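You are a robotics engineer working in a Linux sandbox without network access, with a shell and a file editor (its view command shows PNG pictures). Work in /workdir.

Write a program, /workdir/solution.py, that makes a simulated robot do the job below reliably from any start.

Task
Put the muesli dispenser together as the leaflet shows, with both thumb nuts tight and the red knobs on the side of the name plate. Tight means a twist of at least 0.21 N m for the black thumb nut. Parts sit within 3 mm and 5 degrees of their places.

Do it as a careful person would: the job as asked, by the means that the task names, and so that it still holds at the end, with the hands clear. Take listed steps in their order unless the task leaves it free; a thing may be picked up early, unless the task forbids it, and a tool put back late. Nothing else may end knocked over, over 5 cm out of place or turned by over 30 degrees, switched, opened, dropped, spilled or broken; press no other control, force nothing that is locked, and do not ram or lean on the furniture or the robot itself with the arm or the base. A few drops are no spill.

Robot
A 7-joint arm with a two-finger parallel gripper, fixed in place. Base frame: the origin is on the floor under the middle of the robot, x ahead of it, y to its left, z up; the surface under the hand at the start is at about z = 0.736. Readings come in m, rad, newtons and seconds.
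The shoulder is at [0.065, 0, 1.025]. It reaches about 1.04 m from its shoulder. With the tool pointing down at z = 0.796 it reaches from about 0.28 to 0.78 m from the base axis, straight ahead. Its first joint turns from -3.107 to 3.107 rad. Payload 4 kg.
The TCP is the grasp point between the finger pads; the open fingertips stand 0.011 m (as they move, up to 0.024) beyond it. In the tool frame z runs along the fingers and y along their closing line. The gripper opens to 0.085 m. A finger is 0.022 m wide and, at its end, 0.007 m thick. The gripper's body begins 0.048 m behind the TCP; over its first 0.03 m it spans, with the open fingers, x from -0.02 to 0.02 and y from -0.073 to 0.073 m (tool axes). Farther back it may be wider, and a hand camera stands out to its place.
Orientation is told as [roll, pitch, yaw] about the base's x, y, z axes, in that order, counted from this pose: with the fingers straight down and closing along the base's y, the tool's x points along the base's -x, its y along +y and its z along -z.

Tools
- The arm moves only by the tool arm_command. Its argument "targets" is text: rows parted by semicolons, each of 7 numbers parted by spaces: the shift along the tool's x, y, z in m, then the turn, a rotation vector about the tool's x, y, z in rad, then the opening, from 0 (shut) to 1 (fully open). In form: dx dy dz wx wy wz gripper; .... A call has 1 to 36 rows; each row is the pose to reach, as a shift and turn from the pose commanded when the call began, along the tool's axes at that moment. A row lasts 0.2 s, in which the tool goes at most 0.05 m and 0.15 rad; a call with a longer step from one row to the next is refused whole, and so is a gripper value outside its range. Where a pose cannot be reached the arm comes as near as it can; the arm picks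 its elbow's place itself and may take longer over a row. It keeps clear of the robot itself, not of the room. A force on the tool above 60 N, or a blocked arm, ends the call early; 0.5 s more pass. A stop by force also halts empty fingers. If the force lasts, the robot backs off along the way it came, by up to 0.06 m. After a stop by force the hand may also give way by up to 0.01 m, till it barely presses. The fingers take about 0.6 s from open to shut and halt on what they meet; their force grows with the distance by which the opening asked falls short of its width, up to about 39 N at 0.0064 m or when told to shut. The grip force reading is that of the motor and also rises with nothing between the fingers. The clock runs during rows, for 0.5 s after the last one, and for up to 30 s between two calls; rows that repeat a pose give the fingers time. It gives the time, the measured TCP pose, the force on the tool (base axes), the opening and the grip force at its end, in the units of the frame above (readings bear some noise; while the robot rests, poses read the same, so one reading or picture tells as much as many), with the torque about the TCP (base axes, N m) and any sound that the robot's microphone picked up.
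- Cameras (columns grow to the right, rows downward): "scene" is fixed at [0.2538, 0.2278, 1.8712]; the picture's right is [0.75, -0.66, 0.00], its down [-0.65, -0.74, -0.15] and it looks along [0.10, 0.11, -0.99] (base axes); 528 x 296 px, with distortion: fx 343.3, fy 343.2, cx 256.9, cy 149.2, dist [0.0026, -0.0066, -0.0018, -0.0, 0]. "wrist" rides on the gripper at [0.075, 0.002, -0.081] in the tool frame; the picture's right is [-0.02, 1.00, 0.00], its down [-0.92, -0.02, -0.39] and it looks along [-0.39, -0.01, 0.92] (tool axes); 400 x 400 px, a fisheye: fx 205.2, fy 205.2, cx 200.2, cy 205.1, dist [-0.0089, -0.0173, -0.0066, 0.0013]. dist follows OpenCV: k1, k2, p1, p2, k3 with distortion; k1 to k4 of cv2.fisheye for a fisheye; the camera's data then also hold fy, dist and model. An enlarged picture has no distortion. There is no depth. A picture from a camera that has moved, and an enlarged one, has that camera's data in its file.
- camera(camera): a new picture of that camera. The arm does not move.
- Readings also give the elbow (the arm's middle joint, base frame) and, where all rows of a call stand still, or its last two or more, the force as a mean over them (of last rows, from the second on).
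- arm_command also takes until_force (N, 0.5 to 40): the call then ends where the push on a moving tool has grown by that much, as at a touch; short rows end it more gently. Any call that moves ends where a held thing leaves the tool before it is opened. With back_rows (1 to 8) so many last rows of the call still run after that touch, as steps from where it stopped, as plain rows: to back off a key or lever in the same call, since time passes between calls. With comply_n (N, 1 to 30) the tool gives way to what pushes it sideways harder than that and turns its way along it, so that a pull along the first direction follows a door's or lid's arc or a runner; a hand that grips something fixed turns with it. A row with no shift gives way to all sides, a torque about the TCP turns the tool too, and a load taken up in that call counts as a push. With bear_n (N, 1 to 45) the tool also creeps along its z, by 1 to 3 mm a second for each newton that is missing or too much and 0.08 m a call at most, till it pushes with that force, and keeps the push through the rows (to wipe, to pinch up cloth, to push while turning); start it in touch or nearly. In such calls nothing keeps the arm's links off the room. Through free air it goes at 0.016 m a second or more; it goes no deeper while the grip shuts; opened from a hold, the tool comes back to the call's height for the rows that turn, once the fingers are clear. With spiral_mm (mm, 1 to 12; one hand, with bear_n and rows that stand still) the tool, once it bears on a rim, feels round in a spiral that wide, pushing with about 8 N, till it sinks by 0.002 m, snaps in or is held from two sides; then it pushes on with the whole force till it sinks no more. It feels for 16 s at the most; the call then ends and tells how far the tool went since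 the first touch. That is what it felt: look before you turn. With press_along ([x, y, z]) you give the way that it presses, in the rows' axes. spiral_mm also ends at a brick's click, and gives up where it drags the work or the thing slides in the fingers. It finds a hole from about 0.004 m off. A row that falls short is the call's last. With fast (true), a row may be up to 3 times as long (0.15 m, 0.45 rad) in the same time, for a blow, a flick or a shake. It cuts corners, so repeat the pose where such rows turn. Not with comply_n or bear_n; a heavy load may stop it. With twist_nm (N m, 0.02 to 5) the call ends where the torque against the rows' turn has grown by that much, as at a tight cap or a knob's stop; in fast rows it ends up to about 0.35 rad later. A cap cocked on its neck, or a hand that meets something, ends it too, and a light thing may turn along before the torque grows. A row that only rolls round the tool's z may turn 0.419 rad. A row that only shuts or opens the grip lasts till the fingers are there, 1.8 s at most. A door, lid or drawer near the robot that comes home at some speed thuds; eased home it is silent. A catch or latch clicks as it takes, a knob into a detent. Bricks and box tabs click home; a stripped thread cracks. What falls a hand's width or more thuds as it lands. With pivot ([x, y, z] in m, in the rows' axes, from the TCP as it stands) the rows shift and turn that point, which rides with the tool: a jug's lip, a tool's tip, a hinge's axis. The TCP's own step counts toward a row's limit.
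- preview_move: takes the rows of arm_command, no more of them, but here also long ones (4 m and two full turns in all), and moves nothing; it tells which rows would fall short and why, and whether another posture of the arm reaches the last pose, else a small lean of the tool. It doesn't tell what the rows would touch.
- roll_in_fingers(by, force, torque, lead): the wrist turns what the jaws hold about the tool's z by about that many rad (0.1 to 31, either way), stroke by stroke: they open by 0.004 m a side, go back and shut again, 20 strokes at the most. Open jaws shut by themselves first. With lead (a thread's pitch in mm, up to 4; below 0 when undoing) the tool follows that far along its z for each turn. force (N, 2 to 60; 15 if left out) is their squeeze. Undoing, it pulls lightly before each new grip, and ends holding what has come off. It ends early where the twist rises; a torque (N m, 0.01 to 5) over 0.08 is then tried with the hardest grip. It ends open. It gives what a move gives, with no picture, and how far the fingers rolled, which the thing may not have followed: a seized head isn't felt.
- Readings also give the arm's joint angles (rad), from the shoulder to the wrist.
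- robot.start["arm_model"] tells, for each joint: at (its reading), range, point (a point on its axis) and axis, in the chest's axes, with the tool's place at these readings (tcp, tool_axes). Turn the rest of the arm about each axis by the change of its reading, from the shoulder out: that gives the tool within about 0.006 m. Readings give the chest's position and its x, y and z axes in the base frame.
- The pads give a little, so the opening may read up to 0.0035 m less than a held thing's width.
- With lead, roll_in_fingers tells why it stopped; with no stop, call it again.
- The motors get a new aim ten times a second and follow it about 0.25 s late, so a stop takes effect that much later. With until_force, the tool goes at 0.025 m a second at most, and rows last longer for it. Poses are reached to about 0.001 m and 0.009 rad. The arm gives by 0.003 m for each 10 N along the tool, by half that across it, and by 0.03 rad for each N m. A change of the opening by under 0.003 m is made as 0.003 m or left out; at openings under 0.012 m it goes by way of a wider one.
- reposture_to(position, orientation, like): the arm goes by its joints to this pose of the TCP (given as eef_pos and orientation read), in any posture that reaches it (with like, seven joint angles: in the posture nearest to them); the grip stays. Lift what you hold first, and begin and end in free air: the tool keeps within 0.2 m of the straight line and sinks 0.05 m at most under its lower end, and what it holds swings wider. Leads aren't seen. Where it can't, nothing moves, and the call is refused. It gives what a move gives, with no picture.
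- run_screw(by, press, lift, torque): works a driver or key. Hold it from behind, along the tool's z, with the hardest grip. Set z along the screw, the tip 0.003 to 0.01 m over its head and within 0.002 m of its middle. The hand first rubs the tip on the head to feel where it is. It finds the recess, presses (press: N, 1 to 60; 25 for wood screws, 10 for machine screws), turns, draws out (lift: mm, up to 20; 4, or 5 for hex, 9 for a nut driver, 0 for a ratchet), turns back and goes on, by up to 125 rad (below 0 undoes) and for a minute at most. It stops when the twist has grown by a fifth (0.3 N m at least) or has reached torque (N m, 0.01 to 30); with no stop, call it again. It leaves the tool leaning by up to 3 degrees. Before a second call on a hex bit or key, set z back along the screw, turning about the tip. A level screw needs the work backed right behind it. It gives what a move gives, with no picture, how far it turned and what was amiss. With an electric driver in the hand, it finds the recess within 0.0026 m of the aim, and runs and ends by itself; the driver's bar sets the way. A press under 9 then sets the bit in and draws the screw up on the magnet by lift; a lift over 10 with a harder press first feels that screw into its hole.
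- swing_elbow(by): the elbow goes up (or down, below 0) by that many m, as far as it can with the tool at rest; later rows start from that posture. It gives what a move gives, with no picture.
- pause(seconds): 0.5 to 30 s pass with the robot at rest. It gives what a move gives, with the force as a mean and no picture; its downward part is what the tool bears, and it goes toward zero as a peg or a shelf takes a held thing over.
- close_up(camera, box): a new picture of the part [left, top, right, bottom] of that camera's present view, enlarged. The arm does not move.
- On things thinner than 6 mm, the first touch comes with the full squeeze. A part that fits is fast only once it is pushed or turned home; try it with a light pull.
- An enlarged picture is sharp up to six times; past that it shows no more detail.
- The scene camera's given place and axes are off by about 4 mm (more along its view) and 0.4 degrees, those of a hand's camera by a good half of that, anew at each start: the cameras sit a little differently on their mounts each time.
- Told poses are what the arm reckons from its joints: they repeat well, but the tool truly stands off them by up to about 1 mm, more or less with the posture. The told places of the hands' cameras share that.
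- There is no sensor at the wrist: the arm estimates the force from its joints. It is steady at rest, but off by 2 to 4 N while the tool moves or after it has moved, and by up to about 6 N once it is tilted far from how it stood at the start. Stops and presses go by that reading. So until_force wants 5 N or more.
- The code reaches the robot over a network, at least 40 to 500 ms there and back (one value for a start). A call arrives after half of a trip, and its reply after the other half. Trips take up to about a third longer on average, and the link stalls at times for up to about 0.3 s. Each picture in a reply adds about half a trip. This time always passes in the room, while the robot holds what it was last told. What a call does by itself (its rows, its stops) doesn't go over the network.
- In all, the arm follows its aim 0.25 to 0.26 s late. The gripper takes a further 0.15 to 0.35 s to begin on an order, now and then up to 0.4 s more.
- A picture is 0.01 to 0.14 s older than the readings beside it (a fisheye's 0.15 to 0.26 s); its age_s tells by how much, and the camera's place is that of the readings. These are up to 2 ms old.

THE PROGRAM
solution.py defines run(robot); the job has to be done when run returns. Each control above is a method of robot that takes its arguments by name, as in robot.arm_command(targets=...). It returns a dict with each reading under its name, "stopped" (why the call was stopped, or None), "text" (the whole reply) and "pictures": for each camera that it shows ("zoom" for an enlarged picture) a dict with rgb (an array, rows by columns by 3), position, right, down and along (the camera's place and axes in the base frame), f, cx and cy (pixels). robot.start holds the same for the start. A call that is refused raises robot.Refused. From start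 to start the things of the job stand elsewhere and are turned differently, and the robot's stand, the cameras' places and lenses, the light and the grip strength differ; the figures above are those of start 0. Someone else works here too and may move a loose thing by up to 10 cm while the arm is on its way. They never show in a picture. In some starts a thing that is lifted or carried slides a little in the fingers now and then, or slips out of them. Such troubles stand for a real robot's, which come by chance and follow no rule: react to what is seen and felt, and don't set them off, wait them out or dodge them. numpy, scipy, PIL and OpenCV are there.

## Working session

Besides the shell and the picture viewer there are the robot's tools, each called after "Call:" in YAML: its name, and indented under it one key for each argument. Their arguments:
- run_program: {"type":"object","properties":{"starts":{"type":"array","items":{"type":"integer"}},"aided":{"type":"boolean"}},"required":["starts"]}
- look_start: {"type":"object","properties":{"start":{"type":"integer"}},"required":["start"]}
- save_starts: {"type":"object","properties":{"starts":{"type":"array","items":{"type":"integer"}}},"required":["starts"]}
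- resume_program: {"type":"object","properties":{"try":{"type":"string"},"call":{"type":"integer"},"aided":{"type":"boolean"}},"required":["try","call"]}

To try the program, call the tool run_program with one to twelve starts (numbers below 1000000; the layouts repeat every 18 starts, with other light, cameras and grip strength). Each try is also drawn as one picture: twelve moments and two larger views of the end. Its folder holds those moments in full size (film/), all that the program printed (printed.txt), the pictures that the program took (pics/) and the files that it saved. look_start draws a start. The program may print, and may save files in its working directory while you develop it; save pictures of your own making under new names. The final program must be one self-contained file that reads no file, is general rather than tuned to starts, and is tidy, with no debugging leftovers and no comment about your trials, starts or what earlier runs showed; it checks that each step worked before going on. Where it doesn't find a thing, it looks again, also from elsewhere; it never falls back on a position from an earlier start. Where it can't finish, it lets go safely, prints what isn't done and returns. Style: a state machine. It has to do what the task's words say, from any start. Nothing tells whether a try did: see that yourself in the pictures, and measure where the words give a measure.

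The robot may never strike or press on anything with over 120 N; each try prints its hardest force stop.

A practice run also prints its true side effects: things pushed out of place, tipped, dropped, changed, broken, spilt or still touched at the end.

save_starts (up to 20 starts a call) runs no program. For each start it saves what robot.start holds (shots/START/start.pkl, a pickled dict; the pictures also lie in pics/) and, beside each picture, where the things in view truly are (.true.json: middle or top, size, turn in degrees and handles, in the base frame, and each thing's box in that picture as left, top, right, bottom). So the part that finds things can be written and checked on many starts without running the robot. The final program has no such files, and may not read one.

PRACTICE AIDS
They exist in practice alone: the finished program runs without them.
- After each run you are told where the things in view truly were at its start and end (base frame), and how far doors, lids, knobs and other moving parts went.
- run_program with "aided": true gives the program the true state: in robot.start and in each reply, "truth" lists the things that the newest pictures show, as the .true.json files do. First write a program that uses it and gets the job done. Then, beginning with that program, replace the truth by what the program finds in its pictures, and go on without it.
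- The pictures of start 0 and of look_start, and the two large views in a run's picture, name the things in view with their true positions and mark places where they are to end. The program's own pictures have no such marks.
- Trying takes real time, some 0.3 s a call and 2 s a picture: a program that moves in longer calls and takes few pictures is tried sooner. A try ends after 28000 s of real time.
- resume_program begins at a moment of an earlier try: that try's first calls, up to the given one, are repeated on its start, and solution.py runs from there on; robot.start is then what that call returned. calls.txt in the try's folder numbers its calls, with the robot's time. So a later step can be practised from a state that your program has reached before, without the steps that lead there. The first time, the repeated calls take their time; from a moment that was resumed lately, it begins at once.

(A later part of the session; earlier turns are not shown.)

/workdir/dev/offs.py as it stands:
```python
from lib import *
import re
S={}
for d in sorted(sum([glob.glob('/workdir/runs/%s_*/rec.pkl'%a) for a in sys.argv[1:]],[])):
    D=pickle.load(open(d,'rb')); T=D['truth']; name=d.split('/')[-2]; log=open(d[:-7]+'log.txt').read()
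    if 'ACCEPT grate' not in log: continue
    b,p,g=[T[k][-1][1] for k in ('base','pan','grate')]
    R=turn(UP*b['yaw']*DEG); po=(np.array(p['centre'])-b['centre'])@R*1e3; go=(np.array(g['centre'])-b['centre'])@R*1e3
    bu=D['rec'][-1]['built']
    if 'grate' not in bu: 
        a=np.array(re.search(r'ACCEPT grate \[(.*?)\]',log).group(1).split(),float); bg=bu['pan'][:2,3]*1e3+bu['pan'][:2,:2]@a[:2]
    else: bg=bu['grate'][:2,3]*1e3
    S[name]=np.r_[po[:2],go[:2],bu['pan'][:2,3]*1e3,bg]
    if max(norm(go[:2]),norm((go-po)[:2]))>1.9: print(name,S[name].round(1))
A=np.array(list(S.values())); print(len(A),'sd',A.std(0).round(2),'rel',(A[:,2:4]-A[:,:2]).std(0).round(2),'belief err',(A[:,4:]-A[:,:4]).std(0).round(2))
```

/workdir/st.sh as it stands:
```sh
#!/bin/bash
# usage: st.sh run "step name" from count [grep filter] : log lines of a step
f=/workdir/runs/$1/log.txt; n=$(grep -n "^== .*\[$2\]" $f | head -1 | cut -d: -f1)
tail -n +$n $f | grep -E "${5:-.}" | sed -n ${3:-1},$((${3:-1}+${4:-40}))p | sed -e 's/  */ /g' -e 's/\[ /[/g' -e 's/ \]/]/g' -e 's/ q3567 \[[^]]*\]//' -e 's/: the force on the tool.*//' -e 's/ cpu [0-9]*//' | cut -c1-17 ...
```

Call:
run_program:
  starts: [235,241,243,245,246,247,248,249,250,251,252,254]
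  aided: true

```text
start 235: the program ran to its end; ended at 249 s after 143 calls; force stops 0; side effects: none; picture: runs/028_start235/film.png
truly, at the start (base frame, m): muesli dispenser base middle [0.602, 0.315, 0.819], turned 31.0 degrees; crumb pan middle [0.231, 0.412, 0.756], turned -56.0 degrees; wire grate middle [0.694, -0.062, 0.762], turned -51.0 degrees; dispenser deck middle [0.411, 0.195, 0.752], turned -49.0 degrees; portion chute middle [0.421, 0.425, 0.791], turned -147.0 degrees; paddle wheel middle [0.076, 0.602, 0.765], turned -68.0 degrees; muesli hopper middle [0.472, 0.543, 0.813], turned -89.0 degrees; muesli hopper lid middle [0.322, 0.548, 0.764], turned -147.0 degrees; portion chute middle [0.806, 0.276, 0.791], turned -70.0 degrees; paddle wheel middle [0.772, 0.078, 0.765], turned -52.0 degrees; muesli hopper middle [0.877, 0.143, 0.813], turned 96.0 degrees; muesli hopper lid middle [0.674, 0.177, 0.764], turned -36.0 degrees; black thumb nut middle [0.185, 0.645, 0.755], turned 96.0 degrees; black thumb nut middle [0.577, 0.061, 0.755], turned 110.0 degrees
truly, at the end (base frame, m): muesli dispenser base middle [0.602, 0.315, 0.819], turned 31.0 degrees; crumb pan middle [0.601, 0.315, 0.769], turned -149.0 degrees; wire grate middle [0.602, 0.316, 0.78], turned -149.0 degrees; dispenser deck middle [0.411, 0.195, 0.752], turned -49.0 degrees; portion chute middle [0.421, 0.425, 0.791], turned -147.0 degrees; paddle wheel middle [0.076, 0.602, 0.765], turned -68.0 degrees; muesli hopper middle [0.472, 0.543, 0.813], turned -89.0 degrees; muesli hopper lid middle [0.322, 0.548, 0.764], turned -147.0 degrees; portion chute middle [0.806, 0.276, 0.791], turned -70.0 degrees; paddle wheel middle [0.772,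 0.078, 0.765], turned -52.0 degrees; muesli hopper middle [0.877, 0.143, 0.813], turned 96.0 degrees; muesli hopper lid middle [0.674, 0.177, 0.764], turned -36.0 degrees; black thumb nut middle [0.185, 0.645, 0.755], turned 96.0 degrees; black thumb nut middle [0.577, 0.061, 0.755], turned 110.0 degrees; muesli dispenser leaflet middle [0.731, 0.573, 0.87], turned -46.0 degrees
ution.py", line 2345, in run
    Job(robot).run()
    ~~~~~~~~~~~~~~^^
  File "solution.py", line 1651, in run
    state = state()
  File "solution.py", line 2459, in _ch
    if s.steps and s.step.name == 'deck': raise _Stop()
                                          ^^^^^^^^^^^^^
<run_path>._Stop

start 241: the program ran to its end; ended at 326 s after 148 calls; force stops 0; side effects: none; picture: runs/028_start241/film.png
truly, at the start (base frame, m): muesli dispenser base middle [0.475, -0.234, 0.801], turned 80.0 degrees; crumb pan middle [0.347, 0.096, 0.741], turned -100.0 degrees; wire grate middle [0.275, -0.458, 0.748], turned -89.0 degrees; dispenser deck middle [0.321, -0.196, 0.738], turned -100.0 degrees; portion chute middle [0.67, -0.033, 0.775], turned -22.0 degrees; paddle wheel middle [0.477, 0.206, 0.75], turned 75.0 degrees; muesli hopper middle [0.743, 0.065, 0.796], turned 45.0 degrees; muesli hopper lid middle [0.554, 0.06, 0.75], turned -102.0 degrees; portion chute middle [0.578, -0.471, 0.775], turned 179.0 degrees; paddle wheel middle [0.359, -0.649, 0.75], turned 3.0 degrees; muesli hopper middle [0.539, -0.636, 0.796], turned 131.0 degrees; muesli hopper lid middle [0.422, -0.482, 0.75], turned -102.0 degrees; black thumb nut middle [0.716, 0.177, 0.74], turned 178.0 degrees; black thumb nut middle [0.68, -0.527, 0.74], turned 173.0 degrees; muesli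 dispenser leaflet middle [0.783, -0.281, 0.875], turned -99.0 degrees
truly, at the end (base frame, m): muesli dispenser base middle [0.475, -0.234, 0.801], turned 80.0 degrees; crumb pan middle [0.475, -0.235, 0.754], turned 80.0 degrees; wire grate middle [0.476, -0.238, 0.764], turned -100.0 degrees; dispenser deck middle [0.321, -0.196, 0.738], turned -100.0 degrees; portion chute middle [0.67, -0.033, 0.775], turned -22.0 degrees; paddle wheel middle [0.477, 0.206, 0.75], turned 75.0 degrees; muesli hopper middle [0.743, 0.065, 0.796], turned 45.0 degrees; muesli hopper lid middle [0.554, 0.06, 0.75], turned -102.0 degrees; portion chute middle [0.578, -0.471, 0.775], turned 179.0 degrees; paddle wheel middle [0.359, -0.649, 0.75], turned 3.0 degrees; muesli hopper middle [0.539, -0.636, 0.796], turned 131.0 degrees; muesli hopper lid middle [0.422, -0.482, 0.75], turned -102.0 degrees; black thumb nut middle [0.716, 0.177, 0.74], turned 178.0 degrees; black thumb nut middle [0.68, -0.527, 0.74], turned 173.0 degrees; muesli dispenser leaflet middle [0.783, -0.281, 0.875], turned -99.0 degrees
grasp: the fingers missed
ution.py", line 2345, in run
    Job(robot).run()
    ~~~~~~~~~~~~~~^^
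  File "solution.py", line 1651, in run
    state = state()
  File "solution.py", line 2459, in _ch
    if s.steps and s.step.name == 'deck': raise _Stop()
                                          ^^^^^^^^^^^^^
<run_path>._Stop

start 243: the program ran to its end; ended at 243 s after 123 calls; force stops 0; side effects: none; picture: runs/028_start243/film.png
truly, at the start (base frame, m): muesli dispenser base middle [0.551, 0.161, 0.814], turned -74.0 degrees; crumb pan middle [0.311, 0.406, 0.75], turned -79.0 degrees; wire grate middle [0.499, -0.266, 0.756], turned 150.0 degrees; dispenser deck middle [0.375, 0.012, 0.746], turned 109.0 degrees; portion chute middle [0.692, 0.159, 0.785], turned 39.0 degrees; paddle wheel middle [0.478, 0.545, 0.759], turned -80.0 degrees; muesli hopper middle [0.62, 0.495, 0.808], turned 138.0 degrees; muesli hopper lid middle [0.484, 0.38, 0.758], turned -74.0 degrees; portion chute middle [0.681, -0.082, 0.785], turned -76.0 degrees; paddle wheel middle [0.669, -0.331, 0.759], turned -176.0 degrees; muesli hopper middle [0.79, -0.195, 0.808], turned 138.0 degrees; muesli hopper lid middle [0.561, -0.073, 0.758], turned -71.0 degrees; black thumb nut middle [0.327, 0.634, 0.749], turned -59.0 degrees; black thumb nut middle [0.738, -0.055, 0.749], turned -44.0 degrees
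truly, at the end (base frame, m): muesli dispenser base middle [0.551, 0.161, 0.814], turned -74.0 degrees; crumb pan middle [0.552, 0.16, 0.763], turned -73.0 degrees; wire grate middle [0.551, 0.16, 0.774], turned -74.0 degrees; dispenser deck middle [0.375, 0.012, 0.746], turned 109.0 degrees; portion chute middle [0.692, 0.159, 0.785], turned 39.0 degrees; paddle wheel middle [0.478, 0.545, 0.759], turned -80.0 degrees; muesli hopper middle [0.62, 0.495, 0.808], turned 138.0 degrees; muesli hopper lid middle [0.484, 0.38, 0.758], turned -74.0 degrees; portion chute middle [0.681, -0.082, 0.785], turned -76.0 degrees; paddle wheel middle [0.669, -0.331, 0.759], turned -176.0 degrees; muesli hopper middle [0.79, -0.195, 0.808], turned 138.0 degrees; muesli hopper lid middle [0.561, -0.073, 0.758], turned -71.0 degrees; black thumb nut middle [0.327, 0.634, 0.749], turned -59.0 degrees; black thumb nut middle [0.738, -0.055, 0.749], turned -44.0 degrees; muesli dispenser leaflet middle [0.849, 0.201, 0.884], turned -80.0 degrees
ution.py", line 2345, in run
    Job(robot).run()
    ~~~~~~~~~~~~~~^^
  File "solution.py", line 1651, in run
    state = state()
  File "solution.py", line 2459, in _ch
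    if s.steps and s.step.name == 'deck': raise _Stop()
                                          ^^^^^^^^^^^^^
<run_path>._Stop

start 245: the program ran to its end; ended at 214 s after 121 calls; force stops 0; side effects: none; picture: runs/028_start245/film.png
truly, at the start (base frame, m): muesli dispenser base middle [0.575, 0.112, 0.802], turned -62.0 degrees; crumb pan middle [0.304, 0.278, 0.741], turned -65.0 degrees; wire grate middle [0.577, -0.237, 0.748], turned -61.0 degrees; dispenser deck middle [0.46, 0.039, 0.738], turned -67.0 degrees; portion chute middle [0.358, 0.459, 0.775], turned 178.0 degrees; paddle wheel middle [0.489, 0.639, 0.75], turned 17.0 degrees; muesli hopper middle [0.529, 0.444, 0.796], turned 90.0 degrees; muesli hopper lid middle [0.426, 0.306, 0.75], turned -64.0 degrees; portion chute middle [0.694, 0.189, 0.775], turned -81.0 degrees; paddle wheel middle [0.842, -0.184, 0.75], turned 111.0 degrees; muesli hopper middle [0.979, -0.093, 0.796], turned -10.0 degrees; muesli hopper lid middle [0.686, -0.066, 0.75], turned -180.0 degrees; black thumb nut middle [0.304, 0.54, 0.74], turned -55.0 degrees; black thumb nut middle [0.745, -0.217, 0.74], turned -10.0 degrees
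truly, at the end (base frame, m): muesli dispenser base middle [0.575, 0.112, 0.802], turned -62.0 degrees; crumb pan middle [0.575, 0.111, 0.754], turned 118.0 degrees; wire grate middle [0.574, 0.112, 0.765], turned -62.0 degrees; dispenser deck middle [0.46, 0.039, 0.738], turned -67.0 degrees; portion chute middle [0.358, 0.459, 0.775], turned 178.0 degrees; paddle wheel middle [0.489, 0.639, 0.75], turned 17.0 degrees; muesli hopper middle [0.529, 0.444, 0.796], turned 90.0 degrees; muesli hopper lid middle [0.426, 0.306, 0.75], turned -64.0 degrees; portion chute middle [0.694, 0.189, 0.775], turned -81.0 degrees; paddle wheel middle [0.842, -0.184, 0.75], turned 111.0 degrees; muesli hopper middle [0.979, -0.093, 0.796], turned -10.0 degrees; muesli hopper lid middle [0.686, -0.066, 0.75], turned -180.0 degrees; black thumb nut middle [0.304, 0.54, 0.74], turned -55.0 degrees; black thumb nut middle [0.745, -0.217, 0.74], turned -10.0 degrees
ution.py", line 2345, in run
    Job(robot).run()
    ~~~~~~~~~~~~~~^^
  File "solution.py", line 1651, in run
    state = state()
  File "solution.py", line 2459, in _ch
    if s.steps and s.step.name == 'deck': raise _Stop()
                                          ^^^^^^^^^^^^^
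<run_path>._Stop

start 246: the program ran to its end; ended at 229 s after 130 calls; force stops 0; side effects: none; picture: runs/028_start246/film.png
truly, at the start (base frame, m): muesli dispenser base middle [0.457, 0.333, 0.809], turned -47.0 degrees; crumb pan middle [0.126, 0.493, 0.746], turned -69.0 degrees; wire grate middle [0.472, 0.014, 0.753], turned -53.0 degrees; dispenser deck middle [0.297, 0.257, 0.742], turned -41.0 degrees; portion chute middle [0.283, 0.533, 0.781], turned 26.0 degrees; paddle wheel middle [0.286, 0.618, 0.755], turned 135.0 degrees; muesli hopper middle [0.388, 0.643, 0.803], turned 38.0 degrees; muesli hopper lid middle [0.138, 0.705, 0.755], turned 41.0 degrees; portion chute middle [0.724, 0.207, 0.781], turned -13.0 degrees; paddle wheel middle [0.657, -0.016, 0.755], turned 134.0 degrees; muesli hopper middle [0.79, 0.093, 0.803], turned -153.0 degrees; muesli hopper lid middle [0.607, 0.134, 0.755], turned 0.0 degrees; black thumb nut middle [0.434, 0.729, 0.745], turned 9.0 degrees; black thumb nut middle [0.676, -0.157, 0.745], turned 89.0 degrees
truly, at the end (base frame, m): muesli dispenser base middle [0.457, 0.333, 0.809], turned -47.0 degrees; crumb pan middle [0.457, 0.333, 0.759], turned 133.0 degrees; wire grate middle [0.457, 0.334, 0.77], turned 133.0 degrees; dispenser deck middle [0.297, 0.257, 0.742], turned -41.0 degrees; portion chute middle [0.283, 0.533, 0.781], turned 26.0 degrees; paddle wheel middle [0.286, 0.618, 0.755], turned 135.0 degrees; muesli hopper middle [0.388, 0.643, 0.803], turned 38.0 degrees; muesli hopper lid middle [0.138, 0.705, 0.755], turned 41.0 degrees; portion chute middle [0.724, 0.207, 0.781], turned -13.0 degrees; paddle wheel middle [0.657, -0.016, 0.755], turned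 134.0 degrees; muesli hopper middle [0.79, 0.093, 0.803], turned -153.0 degrees; muesli hopper lid middle [0.607, 0.134, 0.755], turned 0.0 degrees; black thumb nut middle [0.434, 0.729, 0.745], turned 9.0 degrees; black thumb nut middle [0.676, -0.157, 0.745], turned 89.0 degrees; muesli dispenser leaflet middle [0.715, 0.503, 0.873], turned -54.0 degrees
ution.py", line 2345, in run
    Job(robot).run()
    ~~~~~~~~~~~~~~^^
  File "solution.py", line 1651, in run
    state = state()
  File "solution.py", line 2459, in _ch
    if s.steps and s.step.name == 'deck': raise _Stop()
                                          ^^^^^^^^^^^^^
<run_path>._Stop

start 247: the program ran to its end; ended at 221 s after 126 calls; force stops 0; side effects: none; picture: runs/028_start247/film.png
truly, at the start (base frame, m): muesli dispenser base middle [0.453, -0.241, 0.817], turned -112.0 degrees; crumb pan middle [0.392, 0.118, 0.752], turned -113.0 degrees; wire grate middle [0.218, -0.482, 0.759], turned -108.0 degrees; dispenser deck middle [0.294, -0.186, 0.748], turned -110.0 degrees; portion chute middle [0.645, -0.165, 0.788], turned 43.0 degrees; paddle wheel middle [0.579, 0.187, 0.761], turned 51.0 degrees; muesli hopper middle [0.698, 0.171, 0.811], turned -22.0 degrees; muesli hopper lid middle [0.537, 0.02, 0.761], turned -115.0 degrees; portion chute middle [0.616, -0.258, 0.788], turned -140.0 degrees; paddle wheel middle [0.407, -0.65, 0.761], turned 179.0 degrees; muesli hopper middle [0.528, -0.608, 0.811], turned -137.0 degrees; muesli hopper lid middle [0.375, -0.457, 0.761], turned -123.0 degrees; black thumb nut middle [0.501, 0.261, 0.751], turned -103.0 degrees; black thumb nut middle [0.317, -0.7, 0.751], turned -129.0 degrees; muesli dispenser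 leaflet middle [0.769, -0.32, 0.884], turned -105.0 degrees
truly, at the end (base frame, m): muesli dispenser base middle [0.453, -0.241, 0.817], turned -112.0 degrees; crumb pan middle [0.453, -0.241, 0.766], turned 68.0 degrees; wire grate middle [0.452, -0.241, 0.777], turned -112.0 degrees; dispenser deck middle [0.294, -0.186, 0.748], turned -110.0 degrees; portion chute middle [0.645, -0.165, 0.788], turned 43.0 degrees; paddle wheel middle [0.579, 0.187, 0.761], turned 51.0 degrees; muesli hopper middle [0.698, 0.171, 0.811], turned -22.0 degrees; muesli hopper lid middle [0.537, 0.02, 0.761], turned -115.0 degrees; portion chute middle [0.616, -0.258, 0.788], turned -140.0 degrees; paddle wheel middle [0.407, -0.65, 0.761], turned 179.0 degrees; muesli hopper middle [0.528, -0.608, 0.811], turned -137.0 degrees; muesli hopper lid middle [0.375, -0.457, 0.761], turned -123.0 degrees; black thumb nut middle [0.501, 0.261, 0.751], turned -103.0 degrees; black thumb nut middle [0.317, -0.7, 0.751], turned -129.0 degrees; muesli dispenser leaflet middle [0.769, -0.32, 0.884], turned -105.0 degrees
ution.py", line 2345, in run
    Job(robot).run()
    ~~~~~~~~~~~~~~^^
  File "solution.py", line 1651, in run
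    state = state()
  File "solution.py", line 2459, in _ch
    if s.steps and s.step.name == 'deck': raise _Stop()
                                          ^^^^^^^^^^^^^
<run_path>._Stop

start 248: the program ran to its end; ended at 228 s after 136 calls; force stops 0; side effects: none; picture: runs/028_start248/film.png
truly, at the start (base frame, m): muesli dispenser base middle [0.487, 0.348, 0.806], turned -47.0 degrees; crumb pan middle [0.138, 0.412, 0.745], turned 132.0 degrees; wire grate middle [0.529, -0.007, 0.751], turned -48.0 degrees; dispenser deck middle [0.349, 0.214, 0.741], turned -52.0 degrees; portion chute middle [0.177, 0.647, 0.778], turned 111.0 degrees; paddle wheel middle [0.214, 0.56, 0.753], turned -62.0 degrees; muesli hopper middle [0.398, 0.737, 0.8], turned -102.0 degrees; muesli hopper lid middle [0.296, 0.475, 0.753], turned -38.0 degrees; portion chute middle [0.72, 0.277, 0.778], turned -81.0 degrees; paddle wheel middle [0.747, 0.02, 0.753], turned 105.0 degrees; muesli hopper middle [0.852, 0.214, 0.8], turned 58.0 degrees; muesli hopper lid middle [0.64, 0.187, 0.753], turned -157.0 degrees; black thumb nut middle [0.529, 0.534, 0.744], turned 156.0 degrees; black thumb nut middle [0.624, 0.029, 0.744], turned 164.0 degrees
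truly, at the end (base frame, m): muesli dispenser base middle [0.487, 0.348, 0.806], turned -47.0 degrees; crumb pan middle [0.487, 0.349, 0.758], turned -47.0 degrees; wire grate middle [0.488, 0.347, 0.768], turned -47.0 degrees; dispenser deck middle [0.349, 0.214, 0.741], turned -52.0 degrees; portion chute middle [0.177, 0.647, 0.778], turned 111.0 degrees; paddle wheel middle [0.214, 0.56, 0.753], turned -62.0 degrees; muesli hopper middle [0.398, 0.737, 0.8], turned -102.0 degrees; muesli hopper lid middle [0.296, 0.475, 0.753], turned -38.0 degrees; portion chute middle [0.72, 0.277, 0.778], turned -81.0 degrees; paddle wheel middle [0.747, 0.02, 0.753], turned 105.0 degrees; muesli hopper middle [0.852, 0.214, 0.8], turned 58.0 degrees; muesli hopper lid middle [0.64, 0.187, 0.753], turned -157.0 degrees; black thumb nut middle [0.529, 0.534, 0.744], turned 156.0 degrees; black thumb nut middle [0.624, 0.029, 0.744], turned 164.0 degrees; muesli dispenser leaflet middle [0.706, 0.545, 0.876], turned -46.0 degrees
ution.py", line 2345, in run
    Job(robot).run()
    ~~~~~~~~~~~~~~^^
  File "solution.py", line 1651, in run
    state = state()
  File "solution.py", line 2459, in _ch
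    if s.steps and s.step.name == 'deck': raise _Stop()
                                          ^^^^^^^^^^^^^
<run_path>._Stop

start 249: the program ran to its end; ended at 206 s after 128 calls; force stops 0; side effects: none; picture: runs/028_start249/film.png
truly, at the start (base frame, m): muesli dispenser base middle [0.38, 0.429, 0.807], turned -36.0 degrees; crumb pan middle [0.007, 0.512, 0.747], turned -44.0 degrees; wire grate middle [0.591, 0.033, 0.754], turned 131.0 degrees; dispenser deck middle [0.255, 0.287, 0.743], turned 137.0 degrees; portion chute middle [0.363, 0.636, 0.781], turned 85.0 degrees; paddle wheel middle [-0.111, 0.678, 0.756], turned -4.0 degrees; muesli hopper middle [0.127, 0.805, 0.802], turned 122.0 degrees; muesli hopper lid middle [0.178, 0.626, 0.755], turned -144.0 degrees; portion chute middle [0.468, 0.505, 0.781], turned -39.0 degrees; paddle wheel middle [0.739, 0.136, 0.756], turned -127.0 degrees; muesli hopper middle [0.726, 0.354, 0.802], turned -23.0 degrees; muesli hopper lid middle [0.498, 0.201, 0.755], turned -65.0 degrees; black thumb nut middle [0.092, 0.645, 0.746], turned 125.0 degrees; black thumb nut middle [0.408, 0.147, 0.746], turned 48.0 degrees
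truly, at the end (base frame, m): muesli dispenser base middle [0.38, 0.429, 0.807], turned -36.0 degrees; crumb pan middle [0.379, 0.429, 0.76], turned 144.0 degrees; wire grate middle [0.381, 0.429, 0.77], turned 144.0 degrees; dispenser deck middle [0.255, 0.287, 0.743], turned 137.0 degrees; portion chute middle [0.363, 0.636, 0.781], turned 85.0 degrees; paddle wheel middle [-0.111, 0.678, 0.756], turned -4.0 degrees; muesli hopper middle [0.127, 0.805, 0.802], turned 122.0 degrees; muesli hopper lid middle [0.178, 0.626, 0.755], turned -144.0 degrees; portion chute middle [0.468, 0.505, 0.781], turned -39.0 degrees; paddle wheel middle [0.739, 0.136, 0.756], turned -127.0 degrees; muesli hopper middle [0.726, 0.354, 0.802], turned -23.0 degrees; muesli hopper lid middle [0.498, 0.201, 0.755], turned -65.0 degrees; black thumb nut middle [0.092, 0.645, 0.746], turned 125.0 degrees; black thumb nut middle [0.408, 0.147, 0.746], turned 48.0 degrees
ution.py", line 2345, in run
    Job(robot).run()
    ~~~~~~~~~~~~~~^^
  File "solution.py", line 1651, in run
    state = state()
  File "solution.py", line 2459, in _ch
    if s.steps and s.step.name == 'deck': raise _Stop()
                                          ^^^^^^^^^^^^^
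<run_path>._Stop

start 250: the program ran to its end; ended at 197 s after 123 calls; force stops 0; side effects: none; picture: runs/028_start250/film.png
truly, at the start (base frame, m): muesli dispenser base middle [0.375, 0.383, 0.801], turned -43.0 degrees; crumb pan middle [0.067, 0.449, 0.741], turned 155.0 degrees; wire grate middle [0.569, 0.036, 0.747], turned -40.0 degrees; dispenser deck middle [0.28, 0.273, 0.737], turned -39.0 degrees; portion chute middle [-0.055, 0.564, 0.774], turned 28.0 degrees; paddle wheel middle [0.315, 0.666, 0.75], turned 87.0 degrees; muesli hopper middle [0.196, 0.737, 0.795], turned 19.0 degrees; muesli hopper lid middle [0.235, 0.546, 0.749], turned -28.0 degrees; portion chute middle [0.5, 0.502, 0.774], turned -137.0 degrees; paddle wheel middle [0.845, 0.191, 0.75], turned 49.0 degrees; muesli hopper middle [0.721, 0.088, 0.795], turned -144.0 degrees; muesli hopper lid middle [0.557, 0.197, 0.749], turned -57.0 degrees; black thumb nut middle [0.138, 0.627, 0.74], turned 52.0 degrees; black thumb nut middle [0.434, 0.108, 0.74], turned -85.0 degrees
truly, at the end (base frame, m): muesli dispenser base middle [0.375, 0.383, 0.801], turned -43.0 degrees; crumb pan middle [0.375, 0.383, 0.754], turned 137.0 degrees; wire grate middle [0.375, 0.383, 0.764], turned -42.0 degrees; dispenser deck middle [0.28, 0.273, 0.737], turned -39.0 degrees; portion chute middle [-0.055, 0.564, 0.774], turned 28.0 degrees; paddle wheel middle [0.315, 0.666, 0.75], turned 87.0 degrees; muesli hopper middle [0.196, 0.737, 0.795], turned 19.0 degrees; muesli hopper lid middle [0.235, 0.546, 0.749], turned -28.0 degrees; portion chute middle [0.5, 0.502, 0.774], turned -137.0 degrees; paddle wheel middle [0.845, 0.191, 0.75], turned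 49.0 degrees; muesli hopper middle [0.721, 0.088, 0.795], turned -144.0 degrees; muesli hopper lid middle [0.557, 0.197, 0.749], turned -57.0 degrees; black thumb nut middle [0.138, 0.627, 0.74], turned 52.0 degrees; black thumb nut middle [0.434, 0.108, 0.74], turned -85.0 degrees
ution.py", line 2345, in run
    Job(robot).run()
    ~~~~~~~~~~~~~~^^
  File "solution.py", line 1651, in run
    state = state()
  File "solution.py", line 2459, in _ch
    if s.steps and s.step.name == 'deck': raise _Stop()
                                          ^^^^^^^^^^^^^
<run_path>._Stop

start 251: the program ran to its end; ended at 355 s after 179 calls; force stops 0; side effects: none; picture: runs/028_start251/film.png
truly, at the start (base frame, m): muesli dispenser base middle [0.496, 0.062, 0.818], turned -79.0 degrees; crumb pan middle [0.271, 0.315, 0.756], turned -79.0 degrees; wire grate middle [0.394, -0.295, 0.763], turned 99.0 degrees; dispenser deck middle [0.355, -0.009, 0.752], turned -92.0 degrees; portion chute middle [0.605, 0.225, 0.791], turned -11.0 degrees; paddle wheel middle [0.387, 0.477, 0.765], turned 66.0 degrees; muesli hopper middle [0.574, 0.474, 0.812], turned -90.0 degrees; muesli hopper lid middle [0.406, 0.317, 0.765], turned -85.0 degrees; portion chute middle [0.668, -0.095, 0.791], turned 76.0 degrees; paddle wheel middle [0.574, -0.318, 0.765], turned 35.0 degrees; muesli hopper middle [0.68, -0.195, 0.812], turned 24.0 degrees; muesli hopper lid middle [0.526, -0.162, 0.765], turned 178.0 degrees; black thumb nut middle [0.305, 0.499, 0.755], turned 73.0 degrees; black thumb nut middle [0.617, -0.389, 0.755], turned -119.0 degrees
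truly, at the end (base frame, m): muesli dispenser base middle [0.496, 0.062, 0.818], turned -79.0 degrees; crumb pan middle [0.497, 0.062, 0.77], turned 101.0 degrees; wire grate middle [0.496, 0.062, 0.78], turned 101.0 degrees; dispenser deck middle [0.355, -0.009, 0.752], turned -92.0 degrees; portion chute middle [0.605, 0.225, 0.791], turned -11.0 degrees; paddle wheel middle [0.387, 0.477, 0.765], turned 66.0 degrees; muesli hopper middle [0.574, 0.474, 0.812], turned -90.0 degrees; muesli hopper lid middle [0.406, 0.317, 0.765], turned -85.0 degrees; portion chute middle [0.668, -0.095, 0.791], turned 76.0 degrees; paddle wheel middle [0.574, -0.318, 0.765], turned 35.0 degrees; muesli hopper middle [0.68, -0.195, 0.812], turned 24.0 degrees; muesli hopper lid middle [0.526, -0.162, 0.765], turned 178.0 degrees; black thumb nut middle [0.305, 0.499, 0.755], turned 73.0 degrees; black thumb nut middle [0.617, -0.389, 0.755], turned -119.0 degrees; muesli dispenser leaflet middle [0.805, 0.123, 0.891], turned -81.0 degrees
ution.py", line 2345, in run
    Job(robot).run()
    ~~~~~~~~~~~~~~^^
  File "solution.py", line 1651, in run
    state = state()
  File "solution.py", line 2459, in _ch
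    if s.steps and s.step.name == 'deck': raise _Stop()
                                          ^^^^^^^^^^^^^
<run_path>._Stop

start 252: the program ran to its end; ended at 213 s after 123 calls; force stops 0; side effects: none; picture: runs/028_start252/film.png
truly, at the start (base frame, m): muesli dispenser base middle [0.434, 0.416, 0.81], turned -33.0 degrees; crumb pan middle [0.097, 0.465, 0.745], turned -49.0 degrees; wire grate middle [0.521, 0.098, 0.752], turned -58.0 degrees; dispenser deck middle [0.334, 0.282, 0.741], turned 160.0 degrees; portion chute middle [0.324, 0.624, 0.781], turned -127.0 degrees; paddle wheel middle [0.055, 0.697, 0.754], turned -166.0 degrees; muesli hopper middle [0.216, 0.684, 0.804], turned -48.0 degrees; muesli hopper lid middle [0.201, 0.55, 0.754], turned -2.0 degrees; portion chute middle [0.683, 0.059, 0.781], turned -175.0 degrees; paddle wheel middle [0.56, 0.211, 0.754], turned -144.0 degrees; muesli hopper middle [0.8, 0.356, 0.804], turned 71.0 degrees; muesli hopper lid middle [0.727, 0.189, 0.754], turned 24.0 degrees; black thumb nut middle [0.154, 0.764, 0.744], turned 10.0 degrees; black thumb nut middle [0.446, 0.047, 0.744], turned -69.0 degrees
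truly, at the end (base frame, m): muesli dispenser base middle [0.434, 0.416, 0.81], turned -33.0 degrees; crumb pan middle [0.434, 0.417, 0.759], turned 147.0 degrees; wire grate middle [0.433, 0.416, 0.77], turned -33.0 degrees; dispenser deck middle [0.334, 0.282, 0.741], turned 160.0 degrees; portion chute middle [0.324, 0.624, 0.781], turned -127.0 degrees; paddle wheel middle [0.055, 0.697, 0.754], turned -166.0 degrees; muesli hopper middle [0.216, 0.684, 0.804], turned -48.0 degrees; muesli hopper lid middle [0.201, 0.55, 0.754], turned -2.0 degrees; portion chute middle [0.683, 0.059, 0.781], turned -175.0 degrees; paddle wheel middle [0.56, 0.211, 0.754], turned -144.0 degrees; muesli hopper middle [0.8, 0.356, 0.804], turned 71.0 degrees; muesli hopper lid middle [0.727, 0.189, 0.754], turned 24.0 degrees; black thumb nut middle [0.154, 0.764, 0.744], turned 10.0 degrees; black thumb nut middle [0.446, 0.047, 0.744], turned -69.0 degrees; muesli dispenser leaflet middle [0.627, 0.625, 0.871], turned -43.0 degrees
ution.py", line 2345, in run
    Job(robot).run()
    ~~~~~~~~~~~~~~^^
  File "solution.py", line 1651, in run
    state = state()
  File "solution.py", line 2459, in _ch
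    if s.steps and s.step.name == 'deck': raise _Stop()
                                          ^^^^^^^^^^^^^
<run_path>._Stop

start 254: the program ran to its end; ended at 241 s after 121 calls; force stops 0; side effects: none; picture: runs/028_start254/film.png
truly, at the start (base frame, m): muesli dispenser base middle [0.57, 0.037, 0.813], turned -103.0 degrees; crumb pan middle [0.45, 0.321, 0.751], turned -105.0 degrees; wire grate middle [0.371, -0.254, 0.758], turned -86.0 degrees; dispenser deck middle [0.418, 0.037, 0.747], turned -95.0 degrees; portion chute middle [0.716, 0.033, 0.785], turned 5.0 degrees; paddle wheel middle [0.574, 0.387, 0.76], turned 5.0 degrees; muesli hopper middle [0.716, 0.23, 0.808], turned 161.0 degrees; muesli hopper lid middle [0.589, 0.253, 0.76], turned -108.0 degrees; portion chute middle [0.709, -0.137, 0.785], turned -140.0 degrees; paddle wheel middle [0.597, -0.507, 0.76], turned 113.0 degrees; muesli hopper middle [0.641, -0.252, 0.808], turned -115.0 degrees; muesli hopper lid middle [0.484, -0.258, 0.76], turned 11.0 degrees; black thumb nut middle [0.713, 0.399, 0.75], turned 121.0 degrees; black thumb nut middle [0.529, -0.377, 0.75], turned 56.0 degrees
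truly, at the end (base frame, m): muesli dispenser base middle [0.57, 0.037, 0.813], turned -103.0 degrees; crumb pan middle [0.57, 0.037, 0.764], turned -103.0 degrees; wire grate middle [0.571, 0.037, 0.775], turned 77.0 degrees; dispenser deck middle [0.418, 0.037, 0.747], turned -95.0 degrees; portion chute middle [0.716, 0.033, 0.785], turned 5.0 degrees; paddle wheel middle [0.574, 0.387, 0.76], turned 5.0 degrees; muesli hopper middle [0.716, 0.23, 0.808], turned 161.0 degrees; muesli hopper lid middle [0.589, 0.253, 0.76], turned -108.0 degrees; portion chute middle [0.709, -0.137, 0.785], turned -140.0 degrees; paddle wheel middle [0.597, -0.507, 0.76], turned 113.0 degrees; muesli hopper middle [0.641, -0.252, 0.808], turned -115.0 degrees; muesli hopper lid middle [0.484, -0.258, 0.76], turned 11.0 degrees; black thumb nut middle [0.713, 0.399, 0.75], turned 121.0 degrees; black thumb nut middle [0.529, -0.377, 0.75], turned 56.0 degrees
ution.py", line 2345, in run
    Job(robot).run()
    ~~~~~~~~~~~~~~^^
  File "solution.py", line 1651, in run
    state = state()
  File "solution.py", line 2459, in _ch
    if s.steps and s.step.name == 'deck': raise _Stop()
                                          ^^^^^^^^^^^^^
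<run_path>._Stop
```

```bash
cd /workdir && ./st.sh 028_start241 grate 1 90; (cd dev; python3 offs.py 028)
```

```text
== choose [grate] call 88
== plan [grate] call 88
== approach [grate] call 88
 grip grate cost 0.00 w 2.8 polar [-67. 586. 771. -32. 13. 68.] 
 c89 t218 arm_ [288. -540.1 921.1] F [0. 0. 2.] Tz 0.08 w20.0 g0 
 c90 t219 arm_ [288. -540.1 921.3] F [0. 0. 2.] Tz 0.08 w14.8 g0 
 fit_part15 grate 0.88/990 moved [-0.5 -0.7 0.2] [0. 0. -0.1] true [-1.4 -0.5 -1.6] tilt 0/0.0 yaw -0.4 
 c94 t225 arm_ [285.9 -539.9 831.2] F [0. 0. 3.] Tz 0.19 w14.8 g0 
 fit_part16 grate 0.82/1912 moved [0. 0.2 0.1] [0. 0. 0.] true [-1.3 -0.5 -1.4] tilt 0/0.0 yaw -0.4 
== grasp [grate] call 97
## NEWPLACE grate [224. -472. 748.] yaw -90.0 tilt 0 call 98
 c98 t232 arm_ 10 [286.2 -539.9 770.5] F [1. 1. 2.] Tz 0.15 w14.8 g0 
 c99 t234 arm_ [286.1 -539.8 770.5] F [1. 1. 2.] Tz 0.16 w0.0 g33 
!! TROUBLE grasp grate the fingers missed
== recover [grate] call 99
 c100 t236 arm_ [286.2 -539.8 770.5] F [1. 1. 3.] Tz 0.15 w14.8 g0 
 c101 t240 arm_ 15 [286.5 -539.8 830.1] F [-0. -1. 0.] Tz -0.08 w14.8 g0 
== look_about [grate] call 101
 c102 t245 arm_ [150.1 -406.4 1122.2] F [0. 0. 0.] Tz 0.03 w14.8 g0 
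 c104 t248 arm_ [274. -459. 1122.1] F [1. 1. 2.] Tz 0.17 w14.8 g0 
 c106 t251 arm_ [312.4 -330. 1121.7] F [-0. 1. 1.] Tz 0.17 w14.8 g0 
== review [grate] call 107
== find_parts [grate] call 107
 found grate [222.7 -473.1 746.3] lean 0 share 0.95
 find17 grate 0.95/1559 moved [0.4 1.1 0.] [-0. 0. 0.5] true [-1.3 -1.1 -1.7] tilt 0/0.0 yaw 0.0 
== choose [grate] call 107
== plan [grate] call 107
== approach [grate] call 107
 grip grate cost 0.00 w 2.8 polar [-73. 581. 771. -33. 10. -107.] 
 c108 t261 arm_ [234.1 -554.4 920.2] F [-0. -0. 2.] Tz -0.01 w14.8 g0 
 c109 t262 arm_ [234.1 -554.4 920.4] F [-0. -0. 2.] Tz -0.02 w14.8 g0 
 fit_part18 grate 0.88/740 moved [-0.7 -0. -0.] [0. 0. 0.1] true [-1.3 -0.3 -1.7] tilt 0/0.0 yaw 0.1 
 c113 t267 arm_ [234.8 -553.1 831.1] F [-1. -1. 1.] Tz 0.07 w14.8 g0 
 fit_part19 grate 0.85/1449 moved [-0.1 0.2 0.1] [0. 0. 0.] true [-1.2 -0.3 -1.6] tilt 0/0.0 yaw 0.1 
== grasp [grate] call 116
 c117 t275 arm_ 10 [234. -554.1 770.6] F [1. 2. 3.] Tz 0.30 w14.8 g0 
 c118 t277 arm_ [234. -554.1 770.8] F [0. 1. 3.] Tz 0.21 w2.9 g37 
== lift [grate] call 118
 c119 t279 arm_ [234.2 -554.5 831.1] F [1. 0. -0.] Tz 0.06 w2.9 g36 
 fit_load20 grate 0.80/694 moved [0.3 0.2 -0.2] [0.1 -0.1 -0.] true [-0.9 -0.5 -1.6] tilt 0/0.1 yaw 0.0 
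== bring [grate] call 122
## NEWPLACE grate [476. -234. 807.] yaw -99.0 tilt 0 call 123
 c123 t289 arm_ [472.2 -315.9 830.7] F [1. -1. 2.] Tz 0.10 w2.9 g36 
== align [grate] call 123
 fit_load21 grate 0.80/690 moved [0.2 0.9 -0.6] [1.1 -0.2 0.2] true [-0.8 -0.2 -1.1] tilt 0/1.1 yaw -0.3 
 fit_stand22 base 0.89/280 moved [-0.3 0.3 0.2] [0. -0. -0.] true [-0.2 -0.6 -0.3] tilt 0/0.0 yaw 0.1 
 OFF [-0.3 0.9 43.] [1.1 -0.2 0.4] 
 c127 t296 arm_ [471.8 -316.6 804.2] F [1. -1. -0.] Tz 0.02 w2.9 g37 
 fit_load23 grate 0.86/696 moved [0.3 0.3 -0.1] [0.2 -0.2 0.1] true [-0.3 -0.8 -1.4] tilt 1/0.9 yaw 0.1 
 fit_stand24 base 0.88/401 moved [0. 0.3 0.6] [0. -0. 0.1] true [-0.2 -0.3 0.2] tilt 0/0.0 yaw 0.1 
 OFF [0.6 0. 17.2] [-0.9 0.1 -0.3] 
 c131 t300 arm_ [471.7 -315.9 804.6] F [1. 0. 0.] Tz 0.03 w2.9 g36 
 fit_load25 grate 0.86/698 moved [0.2 0.3 -0.3] [0.3 -0.1 0.] true [-0.7 0.1 -1.4] tilt 0/0.2 yaw -0.5 
 fit_stand26 base 0.88/391 moved [0. 0.3 0.6] [0. -0. 0.1] true [-0.1 -0.3 0.1] tilt 0/0.0 yaw 0.1 
 OFF [-0.2 -0.5 17.2] [-0.1 0.1 0.1] 
== insert [grate] call 134
 c135 t305 arm_ 8 [471.9 -316. 789.9] F [0. -0. 3.] Tz 0.14 w2.9 g37 
 c136 t306 arm_ 8 [472.3 -316.4 787.5] F [2. 1. 3.] Tz 0.18 w2.9 g37 
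 fit_load27 grate 0.87/695 moved [0.3 0.3 0.] [0.1 -0.1 0.1] true [-0.2 -0.5 -1.2] tilt 0/0.3 yaw -0.4 
 fit_stand28 base 0.91/423 moved [0.2 0.2 0.9] [0. -0. 0.] true [-0.1 -0.2 0.4] tilt 0/0.0 yaw 0.1 
 OFF [0.4 0.1 0.2] [-0.3 0.1 0.2] 
== release [grate] call 139
 c140 t310 arm_ [472.7 -316. 787.] F [1. 1. 5.] Tz 0.18 w14.8 g0 
 c141 t313 arm_ [473.5 -315.9 836.5] F [2. -0. 0.] Tz 0.04 w14.8 g0 
== check [grate] call 141
 fit_stand29 base 0.87/503 moved [-0.1 0.6 0.4] [0. -0. 0.1] true [-0.5 -0.4 -0.] tilt 0/0.0 yaw 0.2 
 fit_seated30 grate 0.77/712 moved [-1.2 1. -0.1] [-0. -0.1 -0.4] true [-0.6 4.8 -0.9] tilt 0/0.1 yaw 0.1 
== inspect [grate] call 144
 c145 t324 arm_ [386.6 -183.9 837.7] F [1. -0. 3.] Tz -0.08 w14.8 g0 
 fit_stand31 base 0.63/1367 moved [0. -0.7 0.4] [0. -0. 0.] true [0.9 -0.5 -0.] tilt 0/0.0 yaw 0.1 
 fit_seated32 grate 0.58/1652 moved [0.3 0.6 0.2] [0. 0.1 0.2] true [0.2 3.2 -0.6] tilt 0/0.1 yaw 0.4 
== accept [grate] call 148
 ACCEPT grate [-0.3 -0.6 0.2] askew 0.1 drift 0.6
Traceback (most recent call last):
 File "solution.py", line 2452, in run
 try: _run(_R(robot))
 ~~~~^^^^^^^^^^^
 File "solution.py", line 2345, in run
 Job(robot).run()
 ~~~~~~~~~~~~~~^^
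 File "solution.py", line 1651, in run
 state = state()
 File "solution.py", line 2459, in _ch
 if s.steps and s.step.name == 'deck': raise _Stop()
 ^^^^^^^^^^^^^
<run_path>._Stop
END real 526
028_start241 [-1.  -0.2 -3.8 -1.7  0.1  0.  -0.2 -0.6]
028_start248 [-0.7  0.7  1.4  0.  -0.7  0.9  1.1  0.2]
028_start249 [-0.8 -0.6  0.8  0.6 -0.8 -0.2  0.6  0.3]
12 sd [0.67 0.5  1.27 0.78 0.43 0.42 0.4  0.51] rel [1.28 0.88] belief err [0.56 0.31 1.03 0.46]
```

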